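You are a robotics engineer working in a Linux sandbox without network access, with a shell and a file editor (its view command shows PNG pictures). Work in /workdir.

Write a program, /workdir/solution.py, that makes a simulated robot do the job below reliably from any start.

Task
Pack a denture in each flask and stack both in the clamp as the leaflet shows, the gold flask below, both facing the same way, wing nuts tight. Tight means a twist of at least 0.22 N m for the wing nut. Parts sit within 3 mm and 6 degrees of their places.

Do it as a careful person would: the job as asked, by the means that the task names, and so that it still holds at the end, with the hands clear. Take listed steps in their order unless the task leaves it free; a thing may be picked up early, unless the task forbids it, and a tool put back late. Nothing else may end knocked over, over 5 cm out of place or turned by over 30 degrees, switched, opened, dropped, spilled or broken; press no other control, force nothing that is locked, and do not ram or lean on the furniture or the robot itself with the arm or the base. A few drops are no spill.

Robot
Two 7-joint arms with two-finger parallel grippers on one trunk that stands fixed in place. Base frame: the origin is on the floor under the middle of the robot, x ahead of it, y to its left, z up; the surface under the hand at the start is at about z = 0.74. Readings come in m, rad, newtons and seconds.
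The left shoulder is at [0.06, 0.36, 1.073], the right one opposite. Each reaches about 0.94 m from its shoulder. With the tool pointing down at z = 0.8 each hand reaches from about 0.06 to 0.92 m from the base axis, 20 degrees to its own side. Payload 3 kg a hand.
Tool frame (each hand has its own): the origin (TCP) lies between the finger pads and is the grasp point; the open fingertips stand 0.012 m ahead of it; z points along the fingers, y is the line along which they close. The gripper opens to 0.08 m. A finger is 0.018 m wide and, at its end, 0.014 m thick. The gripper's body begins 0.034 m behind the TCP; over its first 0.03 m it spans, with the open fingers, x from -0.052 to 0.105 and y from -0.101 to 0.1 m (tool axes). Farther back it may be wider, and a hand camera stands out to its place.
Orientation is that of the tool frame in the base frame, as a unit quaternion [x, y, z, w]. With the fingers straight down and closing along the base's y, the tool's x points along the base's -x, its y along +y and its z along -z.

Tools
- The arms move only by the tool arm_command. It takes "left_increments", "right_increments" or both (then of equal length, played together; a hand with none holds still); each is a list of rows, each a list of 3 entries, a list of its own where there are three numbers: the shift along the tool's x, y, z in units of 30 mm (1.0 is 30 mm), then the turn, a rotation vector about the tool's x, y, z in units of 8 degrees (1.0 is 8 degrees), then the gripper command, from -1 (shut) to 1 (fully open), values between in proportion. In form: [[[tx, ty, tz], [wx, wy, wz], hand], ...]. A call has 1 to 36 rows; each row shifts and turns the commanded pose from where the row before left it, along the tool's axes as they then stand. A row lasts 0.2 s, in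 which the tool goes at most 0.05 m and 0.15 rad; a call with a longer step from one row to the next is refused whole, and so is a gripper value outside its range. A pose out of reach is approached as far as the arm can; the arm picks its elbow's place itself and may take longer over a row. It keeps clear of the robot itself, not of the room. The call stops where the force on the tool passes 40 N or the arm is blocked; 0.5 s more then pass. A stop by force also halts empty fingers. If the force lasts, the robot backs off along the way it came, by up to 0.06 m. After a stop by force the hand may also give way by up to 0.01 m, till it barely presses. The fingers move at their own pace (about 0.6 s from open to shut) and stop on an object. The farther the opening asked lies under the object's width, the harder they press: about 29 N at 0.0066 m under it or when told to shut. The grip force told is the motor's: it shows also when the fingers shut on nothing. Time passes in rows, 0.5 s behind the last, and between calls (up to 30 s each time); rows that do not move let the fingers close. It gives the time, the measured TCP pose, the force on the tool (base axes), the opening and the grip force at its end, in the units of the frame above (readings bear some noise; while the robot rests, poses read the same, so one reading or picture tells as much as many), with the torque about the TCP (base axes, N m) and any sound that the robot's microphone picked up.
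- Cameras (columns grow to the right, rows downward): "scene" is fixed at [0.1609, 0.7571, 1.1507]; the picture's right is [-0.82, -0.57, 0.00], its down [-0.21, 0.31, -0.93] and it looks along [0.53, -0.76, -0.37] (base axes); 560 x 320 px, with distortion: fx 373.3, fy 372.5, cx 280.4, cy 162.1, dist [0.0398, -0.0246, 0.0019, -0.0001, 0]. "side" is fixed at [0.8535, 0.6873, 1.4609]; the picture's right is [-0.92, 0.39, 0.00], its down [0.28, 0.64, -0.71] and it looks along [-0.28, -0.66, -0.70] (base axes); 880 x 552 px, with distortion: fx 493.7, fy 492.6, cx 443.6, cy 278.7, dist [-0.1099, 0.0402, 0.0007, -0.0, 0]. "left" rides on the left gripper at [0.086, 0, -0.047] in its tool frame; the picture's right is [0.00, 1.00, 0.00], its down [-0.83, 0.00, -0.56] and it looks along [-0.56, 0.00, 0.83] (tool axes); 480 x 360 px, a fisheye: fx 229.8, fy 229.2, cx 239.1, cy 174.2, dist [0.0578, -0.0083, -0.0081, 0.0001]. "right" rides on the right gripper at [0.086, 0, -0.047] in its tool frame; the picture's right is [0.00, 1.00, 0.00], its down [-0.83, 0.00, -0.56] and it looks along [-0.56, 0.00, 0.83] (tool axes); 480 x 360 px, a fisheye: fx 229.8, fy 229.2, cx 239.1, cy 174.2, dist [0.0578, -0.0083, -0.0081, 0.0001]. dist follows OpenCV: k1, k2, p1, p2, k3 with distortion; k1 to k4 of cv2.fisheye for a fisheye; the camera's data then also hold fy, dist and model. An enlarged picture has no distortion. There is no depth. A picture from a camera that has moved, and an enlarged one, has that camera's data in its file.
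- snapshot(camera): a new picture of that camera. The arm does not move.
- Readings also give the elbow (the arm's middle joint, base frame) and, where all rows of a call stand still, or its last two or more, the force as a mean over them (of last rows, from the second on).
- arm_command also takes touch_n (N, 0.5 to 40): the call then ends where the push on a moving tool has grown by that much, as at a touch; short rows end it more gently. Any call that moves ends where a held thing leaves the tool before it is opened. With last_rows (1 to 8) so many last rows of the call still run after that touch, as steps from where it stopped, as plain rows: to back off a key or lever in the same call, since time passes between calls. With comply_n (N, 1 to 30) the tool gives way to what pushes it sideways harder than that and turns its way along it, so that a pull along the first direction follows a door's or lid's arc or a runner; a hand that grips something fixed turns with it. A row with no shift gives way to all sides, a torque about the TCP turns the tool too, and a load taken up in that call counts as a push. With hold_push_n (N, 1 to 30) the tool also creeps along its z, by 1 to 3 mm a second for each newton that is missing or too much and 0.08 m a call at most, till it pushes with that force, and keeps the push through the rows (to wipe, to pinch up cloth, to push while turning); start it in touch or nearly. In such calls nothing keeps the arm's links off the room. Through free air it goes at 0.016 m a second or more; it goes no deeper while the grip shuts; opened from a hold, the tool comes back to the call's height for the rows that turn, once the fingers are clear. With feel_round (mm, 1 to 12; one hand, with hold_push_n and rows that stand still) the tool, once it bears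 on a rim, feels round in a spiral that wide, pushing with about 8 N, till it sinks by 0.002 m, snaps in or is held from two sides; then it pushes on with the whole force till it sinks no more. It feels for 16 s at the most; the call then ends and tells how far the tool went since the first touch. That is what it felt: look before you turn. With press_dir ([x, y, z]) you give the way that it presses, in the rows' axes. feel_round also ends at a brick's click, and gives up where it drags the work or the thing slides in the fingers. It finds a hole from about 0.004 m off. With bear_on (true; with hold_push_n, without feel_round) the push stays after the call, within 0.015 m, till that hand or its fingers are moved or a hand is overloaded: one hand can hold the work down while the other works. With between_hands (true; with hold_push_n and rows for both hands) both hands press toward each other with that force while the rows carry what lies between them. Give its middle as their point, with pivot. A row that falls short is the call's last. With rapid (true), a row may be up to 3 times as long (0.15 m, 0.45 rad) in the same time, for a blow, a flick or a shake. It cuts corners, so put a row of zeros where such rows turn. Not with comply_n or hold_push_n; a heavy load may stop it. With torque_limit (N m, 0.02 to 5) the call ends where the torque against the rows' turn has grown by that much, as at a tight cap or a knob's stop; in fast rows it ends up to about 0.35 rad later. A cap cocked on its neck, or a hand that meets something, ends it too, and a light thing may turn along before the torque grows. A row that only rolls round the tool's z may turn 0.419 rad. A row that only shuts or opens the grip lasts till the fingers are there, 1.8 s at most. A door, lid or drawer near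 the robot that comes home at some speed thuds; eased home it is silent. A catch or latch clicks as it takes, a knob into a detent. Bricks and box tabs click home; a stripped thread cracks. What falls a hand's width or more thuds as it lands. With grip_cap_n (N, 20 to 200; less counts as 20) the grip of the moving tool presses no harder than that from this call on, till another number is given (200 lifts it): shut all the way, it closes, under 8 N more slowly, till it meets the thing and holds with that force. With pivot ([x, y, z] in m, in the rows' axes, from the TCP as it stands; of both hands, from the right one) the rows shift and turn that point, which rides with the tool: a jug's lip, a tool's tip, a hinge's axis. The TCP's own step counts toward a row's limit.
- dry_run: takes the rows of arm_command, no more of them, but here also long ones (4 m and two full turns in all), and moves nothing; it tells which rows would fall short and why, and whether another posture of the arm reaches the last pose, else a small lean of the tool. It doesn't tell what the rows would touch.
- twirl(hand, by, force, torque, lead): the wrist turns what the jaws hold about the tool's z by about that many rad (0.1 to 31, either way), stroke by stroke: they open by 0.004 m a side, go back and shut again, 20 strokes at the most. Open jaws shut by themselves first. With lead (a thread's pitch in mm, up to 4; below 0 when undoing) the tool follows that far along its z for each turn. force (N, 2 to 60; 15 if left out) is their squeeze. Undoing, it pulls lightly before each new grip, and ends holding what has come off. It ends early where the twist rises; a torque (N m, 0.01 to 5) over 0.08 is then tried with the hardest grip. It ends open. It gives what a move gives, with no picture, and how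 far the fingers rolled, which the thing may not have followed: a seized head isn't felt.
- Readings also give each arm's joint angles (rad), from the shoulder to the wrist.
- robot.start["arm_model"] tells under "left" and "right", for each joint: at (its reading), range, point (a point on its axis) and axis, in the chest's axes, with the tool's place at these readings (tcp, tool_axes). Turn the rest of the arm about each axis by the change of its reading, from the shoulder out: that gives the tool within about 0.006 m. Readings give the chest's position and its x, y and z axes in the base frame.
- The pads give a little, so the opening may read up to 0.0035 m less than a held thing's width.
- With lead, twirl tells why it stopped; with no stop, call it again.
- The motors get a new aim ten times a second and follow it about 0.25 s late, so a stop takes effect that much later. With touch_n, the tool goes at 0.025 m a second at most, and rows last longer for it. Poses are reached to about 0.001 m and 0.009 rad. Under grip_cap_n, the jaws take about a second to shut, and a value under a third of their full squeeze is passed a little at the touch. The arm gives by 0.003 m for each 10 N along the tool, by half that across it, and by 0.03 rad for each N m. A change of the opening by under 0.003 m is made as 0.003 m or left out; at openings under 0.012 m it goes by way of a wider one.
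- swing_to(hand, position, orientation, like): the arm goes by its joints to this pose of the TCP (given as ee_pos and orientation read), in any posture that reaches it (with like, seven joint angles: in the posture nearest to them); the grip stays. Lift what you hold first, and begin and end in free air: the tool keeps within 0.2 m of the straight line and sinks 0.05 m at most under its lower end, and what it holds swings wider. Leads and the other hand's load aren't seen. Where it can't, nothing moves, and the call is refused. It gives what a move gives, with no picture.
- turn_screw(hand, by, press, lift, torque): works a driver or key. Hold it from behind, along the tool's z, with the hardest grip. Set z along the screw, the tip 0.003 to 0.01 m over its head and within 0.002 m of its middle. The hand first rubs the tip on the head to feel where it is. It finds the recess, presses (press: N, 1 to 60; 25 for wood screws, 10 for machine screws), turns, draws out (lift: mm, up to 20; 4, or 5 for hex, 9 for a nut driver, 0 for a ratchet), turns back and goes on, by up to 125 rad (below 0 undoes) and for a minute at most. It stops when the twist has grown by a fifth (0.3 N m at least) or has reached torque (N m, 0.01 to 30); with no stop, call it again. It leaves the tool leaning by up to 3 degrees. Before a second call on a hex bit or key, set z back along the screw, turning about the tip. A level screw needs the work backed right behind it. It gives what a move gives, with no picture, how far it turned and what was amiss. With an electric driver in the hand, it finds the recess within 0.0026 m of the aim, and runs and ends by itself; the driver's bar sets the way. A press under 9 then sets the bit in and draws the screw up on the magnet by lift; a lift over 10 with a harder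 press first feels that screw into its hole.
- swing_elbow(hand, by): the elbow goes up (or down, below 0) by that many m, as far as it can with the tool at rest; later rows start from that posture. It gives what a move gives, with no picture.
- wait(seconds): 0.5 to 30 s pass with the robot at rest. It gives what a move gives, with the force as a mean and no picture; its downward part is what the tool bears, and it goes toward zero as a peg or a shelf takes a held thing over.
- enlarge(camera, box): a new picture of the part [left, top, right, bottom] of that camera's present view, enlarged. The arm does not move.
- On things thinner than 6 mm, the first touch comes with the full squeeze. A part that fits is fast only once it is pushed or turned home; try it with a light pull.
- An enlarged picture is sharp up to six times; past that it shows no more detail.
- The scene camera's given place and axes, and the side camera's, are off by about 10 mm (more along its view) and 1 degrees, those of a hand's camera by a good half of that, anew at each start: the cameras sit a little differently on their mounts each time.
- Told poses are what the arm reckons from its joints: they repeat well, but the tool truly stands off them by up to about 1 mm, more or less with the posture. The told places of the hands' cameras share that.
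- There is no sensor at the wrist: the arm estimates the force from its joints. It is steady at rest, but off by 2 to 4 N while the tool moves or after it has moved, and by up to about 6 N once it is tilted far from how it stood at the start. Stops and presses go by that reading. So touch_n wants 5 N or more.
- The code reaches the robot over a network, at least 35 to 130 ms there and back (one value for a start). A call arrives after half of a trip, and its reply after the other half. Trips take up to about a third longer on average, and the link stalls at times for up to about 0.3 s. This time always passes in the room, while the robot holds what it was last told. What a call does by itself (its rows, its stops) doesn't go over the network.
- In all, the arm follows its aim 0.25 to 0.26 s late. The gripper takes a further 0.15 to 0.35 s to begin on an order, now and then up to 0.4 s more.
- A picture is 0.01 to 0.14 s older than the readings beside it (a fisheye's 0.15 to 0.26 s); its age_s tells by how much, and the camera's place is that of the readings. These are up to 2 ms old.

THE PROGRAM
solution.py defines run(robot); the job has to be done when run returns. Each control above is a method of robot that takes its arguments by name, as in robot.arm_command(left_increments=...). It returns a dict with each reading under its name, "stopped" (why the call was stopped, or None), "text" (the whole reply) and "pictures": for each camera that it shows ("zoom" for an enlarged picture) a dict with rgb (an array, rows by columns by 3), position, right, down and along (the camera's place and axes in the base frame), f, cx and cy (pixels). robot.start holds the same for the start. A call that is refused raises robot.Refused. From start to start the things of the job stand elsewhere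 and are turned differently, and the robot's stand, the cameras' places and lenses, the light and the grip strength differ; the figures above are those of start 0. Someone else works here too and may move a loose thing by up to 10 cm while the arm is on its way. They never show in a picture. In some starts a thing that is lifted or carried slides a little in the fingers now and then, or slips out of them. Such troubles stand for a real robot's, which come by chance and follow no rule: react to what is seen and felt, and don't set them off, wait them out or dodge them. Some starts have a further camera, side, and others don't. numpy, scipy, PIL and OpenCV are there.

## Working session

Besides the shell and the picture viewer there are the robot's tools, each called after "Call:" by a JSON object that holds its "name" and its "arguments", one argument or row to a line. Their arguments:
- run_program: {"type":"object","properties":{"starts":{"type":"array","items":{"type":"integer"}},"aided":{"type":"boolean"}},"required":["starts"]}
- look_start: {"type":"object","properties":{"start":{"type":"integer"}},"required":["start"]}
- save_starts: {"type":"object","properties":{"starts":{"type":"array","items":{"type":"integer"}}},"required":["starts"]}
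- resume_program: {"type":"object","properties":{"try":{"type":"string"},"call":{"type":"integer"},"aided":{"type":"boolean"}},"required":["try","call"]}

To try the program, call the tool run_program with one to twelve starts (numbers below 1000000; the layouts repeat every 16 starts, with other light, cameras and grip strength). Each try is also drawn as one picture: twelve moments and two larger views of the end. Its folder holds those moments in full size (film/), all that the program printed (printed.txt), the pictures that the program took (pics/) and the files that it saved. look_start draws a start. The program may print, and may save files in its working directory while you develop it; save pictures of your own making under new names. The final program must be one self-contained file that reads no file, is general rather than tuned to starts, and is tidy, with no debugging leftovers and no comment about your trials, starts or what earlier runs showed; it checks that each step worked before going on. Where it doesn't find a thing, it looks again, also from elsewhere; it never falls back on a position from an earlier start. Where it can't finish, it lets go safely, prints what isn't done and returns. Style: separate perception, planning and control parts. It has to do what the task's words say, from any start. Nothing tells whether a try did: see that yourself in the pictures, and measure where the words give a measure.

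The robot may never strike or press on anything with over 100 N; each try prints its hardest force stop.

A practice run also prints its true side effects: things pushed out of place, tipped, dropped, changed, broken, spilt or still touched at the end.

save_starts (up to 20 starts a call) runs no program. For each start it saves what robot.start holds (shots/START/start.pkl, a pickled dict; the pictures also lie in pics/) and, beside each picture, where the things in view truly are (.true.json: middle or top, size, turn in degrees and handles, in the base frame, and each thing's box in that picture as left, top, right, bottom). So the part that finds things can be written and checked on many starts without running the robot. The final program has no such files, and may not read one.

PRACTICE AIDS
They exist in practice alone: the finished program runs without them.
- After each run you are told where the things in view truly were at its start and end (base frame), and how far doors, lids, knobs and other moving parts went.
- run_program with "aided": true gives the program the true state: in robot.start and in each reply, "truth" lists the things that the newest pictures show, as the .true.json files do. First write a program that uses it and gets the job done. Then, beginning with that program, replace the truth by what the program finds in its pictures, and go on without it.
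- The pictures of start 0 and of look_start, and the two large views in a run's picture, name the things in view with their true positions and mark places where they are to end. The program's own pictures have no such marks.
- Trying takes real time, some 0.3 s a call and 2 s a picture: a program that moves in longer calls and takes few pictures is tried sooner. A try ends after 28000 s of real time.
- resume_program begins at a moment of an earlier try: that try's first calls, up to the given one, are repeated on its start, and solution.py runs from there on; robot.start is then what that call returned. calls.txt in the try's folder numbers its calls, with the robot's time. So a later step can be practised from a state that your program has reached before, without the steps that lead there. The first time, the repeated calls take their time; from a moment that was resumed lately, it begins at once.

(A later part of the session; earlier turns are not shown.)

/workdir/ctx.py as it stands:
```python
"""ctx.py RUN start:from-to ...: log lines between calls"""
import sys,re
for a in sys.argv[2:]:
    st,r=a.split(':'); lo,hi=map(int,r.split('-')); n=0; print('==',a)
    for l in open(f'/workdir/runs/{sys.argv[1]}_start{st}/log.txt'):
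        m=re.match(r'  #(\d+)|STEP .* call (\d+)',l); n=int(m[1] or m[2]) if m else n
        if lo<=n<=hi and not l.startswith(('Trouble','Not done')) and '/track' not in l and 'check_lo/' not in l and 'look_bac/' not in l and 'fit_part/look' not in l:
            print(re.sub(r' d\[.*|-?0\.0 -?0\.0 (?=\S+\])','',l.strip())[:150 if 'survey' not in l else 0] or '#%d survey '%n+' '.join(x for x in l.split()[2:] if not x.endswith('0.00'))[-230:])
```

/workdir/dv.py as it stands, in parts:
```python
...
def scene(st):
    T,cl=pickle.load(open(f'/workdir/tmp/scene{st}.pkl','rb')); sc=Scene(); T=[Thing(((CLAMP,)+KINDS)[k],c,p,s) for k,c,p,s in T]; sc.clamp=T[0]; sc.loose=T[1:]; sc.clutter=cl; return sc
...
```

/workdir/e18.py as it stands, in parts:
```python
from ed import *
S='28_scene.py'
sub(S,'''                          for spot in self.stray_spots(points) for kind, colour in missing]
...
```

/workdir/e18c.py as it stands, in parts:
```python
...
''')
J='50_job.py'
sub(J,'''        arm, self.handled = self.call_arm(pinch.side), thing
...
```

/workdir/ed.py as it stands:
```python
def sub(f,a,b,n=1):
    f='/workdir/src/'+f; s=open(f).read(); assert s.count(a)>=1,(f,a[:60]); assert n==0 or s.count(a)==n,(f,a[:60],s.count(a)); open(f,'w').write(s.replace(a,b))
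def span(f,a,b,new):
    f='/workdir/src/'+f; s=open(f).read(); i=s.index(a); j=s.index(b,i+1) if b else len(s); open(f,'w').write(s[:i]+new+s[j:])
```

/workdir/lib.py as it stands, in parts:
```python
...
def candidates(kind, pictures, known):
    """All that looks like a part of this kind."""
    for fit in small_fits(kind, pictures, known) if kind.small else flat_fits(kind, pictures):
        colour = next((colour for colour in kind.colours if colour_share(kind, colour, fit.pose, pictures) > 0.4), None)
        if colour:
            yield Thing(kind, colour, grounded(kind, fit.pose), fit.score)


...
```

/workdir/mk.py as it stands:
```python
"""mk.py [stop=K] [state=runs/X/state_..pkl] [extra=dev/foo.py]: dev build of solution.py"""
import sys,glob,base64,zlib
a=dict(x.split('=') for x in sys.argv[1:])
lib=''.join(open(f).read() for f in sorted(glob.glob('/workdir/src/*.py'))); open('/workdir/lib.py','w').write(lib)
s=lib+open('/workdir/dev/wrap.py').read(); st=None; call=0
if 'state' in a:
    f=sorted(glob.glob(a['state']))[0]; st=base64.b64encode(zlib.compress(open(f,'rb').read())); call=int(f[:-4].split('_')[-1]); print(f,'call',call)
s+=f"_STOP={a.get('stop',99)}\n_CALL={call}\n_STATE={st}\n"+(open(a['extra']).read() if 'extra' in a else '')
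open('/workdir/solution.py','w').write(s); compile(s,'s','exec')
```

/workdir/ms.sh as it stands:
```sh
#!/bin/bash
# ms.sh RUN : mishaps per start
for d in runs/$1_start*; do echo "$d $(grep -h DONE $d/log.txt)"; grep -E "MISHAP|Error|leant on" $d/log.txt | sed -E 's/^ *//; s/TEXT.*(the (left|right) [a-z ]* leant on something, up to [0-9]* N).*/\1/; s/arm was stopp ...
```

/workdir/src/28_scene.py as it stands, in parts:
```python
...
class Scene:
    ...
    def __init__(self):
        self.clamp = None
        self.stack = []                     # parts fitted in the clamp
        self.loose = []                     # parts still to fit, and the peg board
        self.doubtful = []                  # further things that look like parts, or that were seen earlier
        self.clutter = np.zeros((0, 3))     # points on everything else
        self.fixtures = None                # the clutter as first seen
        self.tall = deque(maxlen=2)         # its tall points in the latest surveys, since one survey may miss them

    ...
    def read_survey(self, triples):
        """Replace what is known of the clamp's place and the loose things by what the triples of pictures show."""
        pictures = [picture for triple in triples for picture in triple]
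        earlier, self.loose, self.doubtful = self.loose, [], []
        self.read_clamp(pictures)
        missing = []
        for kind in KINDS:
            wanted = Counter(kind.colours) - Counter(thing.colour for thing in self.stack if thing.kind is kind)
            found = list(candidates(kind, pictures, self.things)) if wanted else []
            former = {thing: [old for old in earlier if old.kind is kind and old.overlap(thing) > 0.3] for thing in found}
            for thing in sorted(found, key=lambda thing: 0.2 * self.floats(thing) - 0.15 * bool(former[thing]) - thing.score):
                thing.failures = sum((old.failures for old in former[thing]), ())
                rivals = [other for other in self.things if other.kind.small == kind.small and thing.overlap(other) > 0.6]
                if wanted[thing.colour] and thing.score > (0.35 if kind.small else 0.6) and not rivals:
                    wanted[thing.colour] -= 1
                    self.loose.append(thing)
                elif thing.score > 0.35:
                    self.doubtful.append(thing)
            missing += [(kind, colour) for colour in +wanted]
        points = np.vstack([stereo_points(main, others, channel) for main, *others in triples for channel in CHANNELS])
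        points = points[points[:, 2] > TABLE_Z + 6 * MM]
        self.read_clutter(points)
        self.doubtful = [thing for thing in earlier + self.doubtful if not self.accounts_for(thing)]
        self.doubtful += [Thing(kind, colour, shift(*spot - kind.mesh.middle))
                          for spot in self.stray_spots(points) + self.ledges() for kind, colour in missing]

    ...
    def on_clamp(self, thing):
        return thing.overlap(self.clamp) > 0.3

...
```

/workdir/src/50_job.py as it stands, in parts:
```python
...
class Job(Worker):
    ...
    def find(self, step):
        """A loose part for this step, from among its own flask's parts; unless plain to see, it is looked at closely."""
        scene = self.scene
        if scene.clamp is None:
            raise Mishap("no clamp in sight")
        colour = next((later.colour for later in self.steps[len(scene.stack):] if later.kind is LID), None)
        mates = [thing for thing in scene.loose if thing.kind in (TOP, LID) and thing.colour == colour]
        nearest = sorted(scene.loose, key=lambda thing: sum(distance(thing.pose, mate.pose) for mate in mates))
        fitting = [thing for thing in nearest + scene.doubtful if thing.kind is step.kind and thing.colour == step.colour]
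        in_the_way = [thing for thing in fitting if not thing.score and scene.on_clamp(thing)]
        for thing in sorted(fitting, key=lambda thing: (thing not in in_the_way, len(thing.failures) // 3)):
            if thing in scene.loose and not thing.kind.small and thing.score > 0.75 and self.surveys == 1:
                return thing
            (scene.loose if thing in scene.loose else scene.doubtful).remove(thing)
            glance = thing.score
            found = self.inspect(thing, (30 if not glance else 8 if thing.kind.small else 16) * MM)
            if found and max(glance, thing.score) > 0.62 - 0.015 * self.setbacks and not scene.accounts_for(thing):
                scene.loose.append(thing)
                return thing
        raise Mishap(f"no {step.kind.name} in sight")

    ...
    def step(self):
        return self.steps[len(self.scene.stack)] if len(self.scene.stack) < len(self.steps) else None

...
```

```bash
cd /workdir; ./ms.sh 043; python ctx.py 043 115:1022-1330 | grep -v "=> track\|=> check\|stroke" | cut -c1-150 | head -70
```

```text
runs/043_start115 
   no wing nut in sight: #1035 #1121 #1203 #1293 #1375 #1453 #1539 #1625 #1703 #1789 #1875 #1953
== 115:1022-1330
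STEP 18 wing nut call 1022 t=0 cpu=0
#1027 fit_anyh/fit NUT 0.24 [669.6 443.6 741.1|109.0]
#1027 fit_anyh/fit NUT 0.33 [665.2 446.3 764.2|5.4 0.2 96.8]
#1031 fit_anyh/fit NUT 0.36 [449.3 99.0 749.2|101.9]
#1031 fit_anyh/fit NUT 0.30 [449.0 100.4 767.7|2.5 11.0 -90.6]
#1035 fit_anyh/fit NUT 0.22 [867.7 25.7 748.2|64.1]
#1035 fit_anyh/fit NUT 0.31 [868.4 16.2 769.9|10.6 55.2 7.7]
#1035 MISHAP no wing nut in sight
#1108 survey ing(574,89)0.95 spring(450,100)0.94 washer(573,89)0.67 washer(450,99)0.78 nut(574,89)0.80 board(785,65)0.86 nut(866,23)0.39 board(890,7)0
STEP 18 wing nut call 1108 t=1560 cpu=39
#1113 fit_anyh/fit NUT 0.25 [864.2 27.1 748.0|77.8]
#1113 fit_anyh/fit NUT 0.35 [867.4 27.5 750.6|32.6 10.9 60.6]
#1117 fit_anyh/fit NUT 0.22 [669.1 450.0 740.4|-5.4]
#1117 fit_anyh/fit NUT 0.34 [665.2 446.4 764.3|5.6 0.8 -83.1]
#1121 fit_anyh/fit NUT 0.18 [667.0 490.4 750.6|36.9]
#1121 fit_anyh/fit NUT 0.30 [665.5 488.2 763.6|8.4 2.3 143.6]
#1121 MISHAP no wing nut in sight
#1194 survey (511,94)0.95 spring(574,89)0.95 spring(450,100)0.94 washer(573,89)0.67 washer(450,99)0.78 nut(574,89)0.80 board(785,65)0.86 nut(666,490)0
STEP 18 wing nut call 1194 t=1670 cpu=74
#1199 fit_anyh/fit NUT 0.23 [669.5 492.3 739.1|29.7]
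#1199 fit_anyh/fit NUT 0.38 [665.8 488.4 762.0|24.2 1.9 178.6]
#1203 fit_anyh/fit NUT 0.20 [668.3 448.3 747.0|88.2]
#1203 fit_anyh/fit NUT 0.34 [665.8 445.9 763.1|6.7 1.2 96.9]
#1203 MISHAP no wing nut in sight
#1276 survey 5 spring(450,100)0.94 washer(573,89)0.67 washer(450,99)0.78 nut(574,89)0.80 board(786,65)0.73 nut(664,491)0.36 board(891,8)0.52 board(823
STEP 18 wing nut call 1276 t=1772 cpu=108
#1281 fit_anyh/fit NUT 0.19 [666.7 490.1 754.4|9.4]
#1281 fit_anyh/fit NUT 0.35 [665.0 488.4 765.4|23.4 3.7 -148.4]
#1285 fit_anyh/fit NUT 0.09 [805.2 44.0 738.5|76.8]
#1285 fit_anyh/fit NUT 0.35 [802.1 43.6 735.2|-31.1 -14.9 22.6]
#1289 fit_anyh/fit NUT 0.17 [668.7 450.1 742.3|-9.0]
#1289 fit_anyh/fit NUT 0.32 [665.3 446.8 764.6|7.2 -0.3 -162.6]
#1293 fit_anyh/fit NUT 0.24 [856.5 28.4 758.6|49.1]
#1293 fit_anyh/fit NUT 0.35 [862.0 35.5 763.3|41.8 -5.8 142.1]
#1293 MISHAP no wing nut in sight
```

```bash
cd /workdir && export OMP_NUM_THREADS=1 && cat > e18d.py <<'E'
from ed import *
S='28_scene.py'; J='50_job.py'
sub(S,'        missing = []\n','        due = []\n')
sub(S,'''            found = list(candidates(kind, pictures, self.things)) if wanted else []
''','''            due += [(kind, colour) for colour in wanted]
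            found = list(candidates(kind, pictures, self.things)) if wanted else []
''')
sub(S,'''            missing += [(kind, colour) for colour in +wanted]
''','')
sub(S,'for kind, colour in missing]','for kind, colour in due]')
sub(S,'''# further things that look like parts, or that were seen earlier''','''# further things that look like parts or were seen earlier, and mere guesses''')
sub(J,'''        in_the_way = [thing for thing in fitting if not thing.score and scene.on_clamp(thing)]
''','''        due = sum(later.kind is step.kind and later.colour == step.colour for later in self.steps[len(scene.stack):])
        lost = sum(thing in scene.loose for thing in fitting) < due
        in_the_way = [thing for thing in fitting if lost and not thing.score and scene.on_clamp(thing)]
''')
E
python e18d.py; python mk.py 'state=runs/041_start115/state_18_1022*'
```

```text
runs/041_start115/state_18_1022.pkl call 1022
```

Call:
{"name": "resume_program", "arguments": {
  "try": "041_start115",
  "call": 1022
}}

```text
start 115: the program ran to its end; ended at 2608 s after 636 calls; force stops 0; side effects: none; picture: runs/044_start115/film.png
truly, at the start (base frame, m): flask clamp middle [0.511, 0.094, 0.843], turned -4.0 degrees; gold flask bottom middle [0.393, 0.23, 0.756], turned -30.0 degrees; knock-out disc middle [0.794, 0.323, 0.747], turned -10.0 degrees; plaster mould middle [0.566, 0.397, 0.754], turned 64.0 degrees; upper denture middle [0.799, 0.225, 0.748], turned -89.0 degrees; gold flask top middle [0.668, 0.228, 0.758], turned -87.0 degrees; gold flask lid middle [0.544, 0.254, 0.749], turned 49.0 degrees; silver flask bottom middle [0.503, -0.066, 0.756], turned 110.0 degrees; knock-out disc middle [0.525, -0.298, 0.747], turned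 123.0 degrees; plaster mould middle [0.384, -0.238, 0.754], turned 39.0 degrees; upper denture middle [0.791, -0.148, 0.748], turned -21.0 degrees; silver flask top middle [0.661, -0.102, 0.758], turned -103.0 degrees; silver flask lid middle [0.679, -0.265, 0.749], turned -100.0 degrees; pressure bar middle [0.697, 0.065, 0.746], turned -90.0 degrees; red spring middle [0.617, -0.016, 0.751], turned 33.0 degrees; thick washer middle [0.665, 0.325, 0.743], turned 107.0 degrees
truly, at the end (base frame, m): flask clamp middle [0.512, 0.094, 0.843], turned -5.0 degrees; gold flask bottom middle [0.511, 0.094, 0.77], turned -5.0 degrees; gold flask top middle [0.511, 0.094, 0.799], turned -5.0 degrees; gold flask lid middle [0.51, 0.094, 0.82], turned -5.0 degrees; silver flask bottom middle [0.51, 0.095, 0.838], turned -5.0 degrees; silver flask top middle [0.51, 0.095, 0.866], turned -5.0 degrees; silver flask lid middle [0.511, 0.095, 0.888], turned -5.0 degrees; pressure bar middle [0.511, 0.094, 0.895], turned -5.0 degrees; red spring middle [0.45, 0.1, 0.912], turned 17.0 degrees; thick washer middle [0.574, 0.089, 0.927], turned -148.0 degrees; red spring middle [0.573, 0.089, 0.912], turned 142.0 degrees; thick washer middle [0.45, 0.1, 0.927], turned 11.0 degrees; wing nut middle [0.573, 0.089, 0.94], turned -131.0 degrees; wing nut middle [0.45, 0.099, 0.94], turned -97.0 degrees; parts board middle [0.785, 0.065, 0.749], turned -90.0 degrees
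DONE t=2608 cpu=220 mishaps 3
```

```bash
cd /workdir; ./ms.sh 044; python ctx.py 044 115:1108-1400 | grep -v "=> track\|=> check\|stroke" | cut -c1-150 | head -60
```

```text
runs/044_start115 DONE t=2608 cpu=220 mishaps 3
   no wing nut in sight: #1035
   the fingers missed the wing nut: #1144
   the wing nut isn't where it was pushed: #1256
== 115:1108-1400
#1108 survey ng(574,89)0.95 spring(450,101)0.94 washer(573,89)0.67 washer(450,100)0.78 nut(574,89)0.80 board(784,65)0.87 nut(665,445)0.40 board(889,6)
STEP 18 wing nut call 1108 t=1560 cpu=37
#1113 fit_anyh/fit NUT 0.23 [669.4 444.0 744.9|118.1]
#1113 fit_anyh/fit NUT 0.34 [665.5 446.6 765.4|7.8 0.3 -65.7]
#1117 fit_anyh/fit NUT 0.20 [668.7 492.2 741.4|-3.3]
#1117 fit_anyh/fit NUT 0.29 [665.2 488.4 764.4|19.5 11.0 16.3]
#1121 fit_anyh/fit NUT 0.21 [865.0 26.3 745.1|78.5]
#1121 fit_anyh/fit NUT 0.37 [869.1 26.5 748.3|28.1 10.5 56.4]
#1125 fit_anyh/fit NUT 0.20 [974.5 261.6 733.6|0.5]
#1125 fit_anyh/fit NUT 0.21 [970.6 250.9 761.5|-0.0 -4.0 -32.3]
#1129 fit_anyh/fit NUT 0.21 [565.5 89.3 907.7|76.7]
#1129 fit_anyh/fit NUT 0.26 [563.8 87.5 894.9|12.2 6.9 106.7]
#1133 fit_anyh/fit NUT 0.19 [562.2 85.4 914.4|102.5]
#1133 fit_anyh/fit NUT 0.27 [556.6 86.9 917.4|21.8 27.6 15.1]
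#1137 fit_anyh/fit NUT 0.22 [462.6 123.2 878.7|-3.6]
#1137 fit_anyh/fit NUT 0.63 [486.5 75.0 909.8|-7.7 56.2 -8.4]
pick wing nut [486.5 74.9 909.7|-7.7 56.2 -8.4] left lean 19 cost 51.0 ((0, 0, 16.5), 0) -> [-8.5 0.0 4.7|51.9 0.0 -90.0]
#1144 open_to 0.0 gap 17.9 N 36 F[-1. -2.  9.] [485.6 79.5 920.4|5.2 17.8 80.5]
#1144 MISHAP the fingers missed the wing nut
#1145 open_to 25.9 gap 25.6 N 0 F[-2. -0.  2.] [485.5 79.4 920.6|5.2 17.8 80.5]
#1150 fit_anyh/fit NUT 0.12 [473.5 108.4 945.6|128.4]
#1150 fit_anyh/fit NUT 0.17 [488.5 100.1 947.0|17.9 24.9 0.6]
#1154 fit_anyh/fit NUT 0.00 [485.1 83.9 755.0|0.0]
#1154 fit_anyh/fit NUT 0.28 [484.2 86.3 755.4|-0.5 -21.1 33.4]
#1227 survey ar(511,94)0.95 spring(574,89)0.95 spring(450,99)0.94 washer(573,89)0.67 washer(450,99)0.78 nut(574,89)0.80 board(785,65)0.86 nut(665,489)
STEP 18 wing nut call 1227 t=1752 cpu=123
#1232 fit_anyh/fit NUT 0.19 [669.2 492.4 739.8|0.8]
#1232 fit_anyh/fit NUT 0.37 [665.4 488.5 763.2|24.0 4.8 -143.9]
#1236 fit_anyh/fit NUT 0.21 [669.1 443.8 744.1|146.6]
#1236 fit_anyh/fit NUT 0.30 [667.5 445.2 756.2|-0.5 -7.7 -55.2]
#1241 fit_anyh/fit NUT 0.19 [816.7 -7.5 737.1|137.3]
#1241 fit_anyh/fit NUT 0.26 [787.7 -15.9 737.7|32.7 -3.8 1.9]
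#1246 fit_anyh/fit NUT 0.24 [497.3 76.1 889.4|0.2]
#1246 fit_anyh/fit NUT 0.70 [480.3 78.6 909.5|10.6 55.8 10.2]
#1251 TEXT 't axes: [[1.0, 0.0, 0.0], [0.0, 1.0, 0.0], [0.0, 0.0, 1.0]]\nheard: thud'
#1256 fit_anyh/fit NUT 0.22 [480.0 53.3 878.2|0.6]
#1256 fit_anyh/fit NUT 0.22 [493.0 73.2 916.4|-11.7 16.1 172.9]
#1256 MISHAP the wing nut isn't where it was pushed
#1260 fit_anyh/fit NUT 0.16 [496.6 69.7 970.5|32.4]
#1260 fit_anyh/fit NUT 0.13 [498.2 73.3 943.7|-37.6 11.0 132.7]
#1264 fit_anyh/fit NUT 0.21 [476.7 45.0 755.1|3.3]
#1264 fit_anyh/fit NUT 0.44 [472.8 86.6 761.1|-4.9 -47.3 113.4]
#1337 survey .94 washer(573,89)0.67 washer(450,100)0.78 nut(574,89)0.80 board(784,65)0.88 nut(526,22)0.63 nut(475,54)0.69 board(887,172)0.56 board(823
STEP 18 wing nut call 1337 t=1924 cpu=189
#1342 fit_anyh/fit NUT 0.18 [527.3 26.6 740.7|28.9]
#1342 fit_anyh/fit NUT 0.54 [531.0 30.8 749.7|-30.4 -47.7 -150.8]
pick wing nut [531.1 30.8 749.3|-30.4 -47.7 -150.8] left lean 49 cost 20.4 ((0, 0, 16.5), 0) -> [9.1 0.0 21.7|-43.9 0.0 90.0]
#1351 open_to 0.0 gap 34.8 N 36 F[-1. -2.  2.] [519.7 9.7 756.5|22.3 37.3 125.3]
#1359 lower -0.7 F[-0.3 -1.5  2.1]
#1360 open_to 42.2 gap 41.8 N 0 F[-0. -2.  2.] [395.5 -63.2 765.9|-24.9 14.3 -150.1]
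#1367 fit_anyh/fit NUT 0.77 [391.9 -59.6 739.4|63.8]
#1367 fit_anyh/fit NUT 0.77 [391.9 -59.5 739.4|-0.1 -0.3 63.8]
pick wing nut [391.8 -59.6 740.0|63.8] right lean 0 cost 1.8 ((0, 0, 5), 90) -> [0.0 0.0 12.8|0.0]
#1375 open_to 0.0 gap 16.0 N 37 F[-2. -1.  1.] [391.9 -59.9 752.8|-0.1 0.1 -63.2]
#1388 lower 1.6 F[-2.9 -4.9 10.1]
#1389 open_to 23.0 gap 23.0 N 0 F[-1. -2.  2.] [449.7 98.8 951.6|0.0 0.2 0.5]
#1393 => look_bac 0.83* 0.81 0.79 [450.2 99.0 938.3|0.0]
STEP 19 tighten call 1393 t=2057
```

```bash
cd /workdir && python mk.py && cp lib.py solution.py && wc solution.py && awk 'length>130' solution.py | wc -l && python -c "import ast;ast.parse(open('solution.py').read())" && grep -n -i "open(\|import \|debug\|trial\|start [0-9]\|truth\|pickle\|np.save\|imwrite" solution.py | head -50; cat mk.py
```

```text
  2399  14856 121153 solution.py
0
7:import itertools
8:from collections import Counter, deque
9:from contextlib import suppress
10:from dataclasses import dataclass, replace
11:from functools import cache, cached_property
13:import cv2
14:import numpy as np
15:from scipy.ndimage import map_coordinates
16:from scipy.optimize import least_squares
17:from scipy.spatial import cKDTree
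18:from scipy.spatial.transform import Rotation
"""mk.py [stop=K] [state=runs/X/state_..pkl] [extra=dev/foo.py]: dev build of solution.py"""
import sys,glob,base64,zlib
a=dict(x.split('=') for x in sys.argv[1:])
lib=''.join(open(f).read() for f in sorted(glob.glob('/workdir/src/*.py'))); open('/workdir/lib.py','w').write(lib)
s=lib+open('/workdir/dev/wrap.py').read(); st=None; call=0
if 'state' in a:
    f=sorted(glob.glob(a['state']))[0]; st=base64.b64encode(zlib.compress(open(f,'rb').read())); call=int(f[:-4].split('_')[-1]); print(f,'call',call)
s+=f"_STOP={a.get('stop',99)}\n_CALL={call}\n_STATE={st}\n"+(open(a['extra']).read() if 'extra' in a else '')
open('/workdir/solution.py','w').write(s); compile(s,'s','exec')
```

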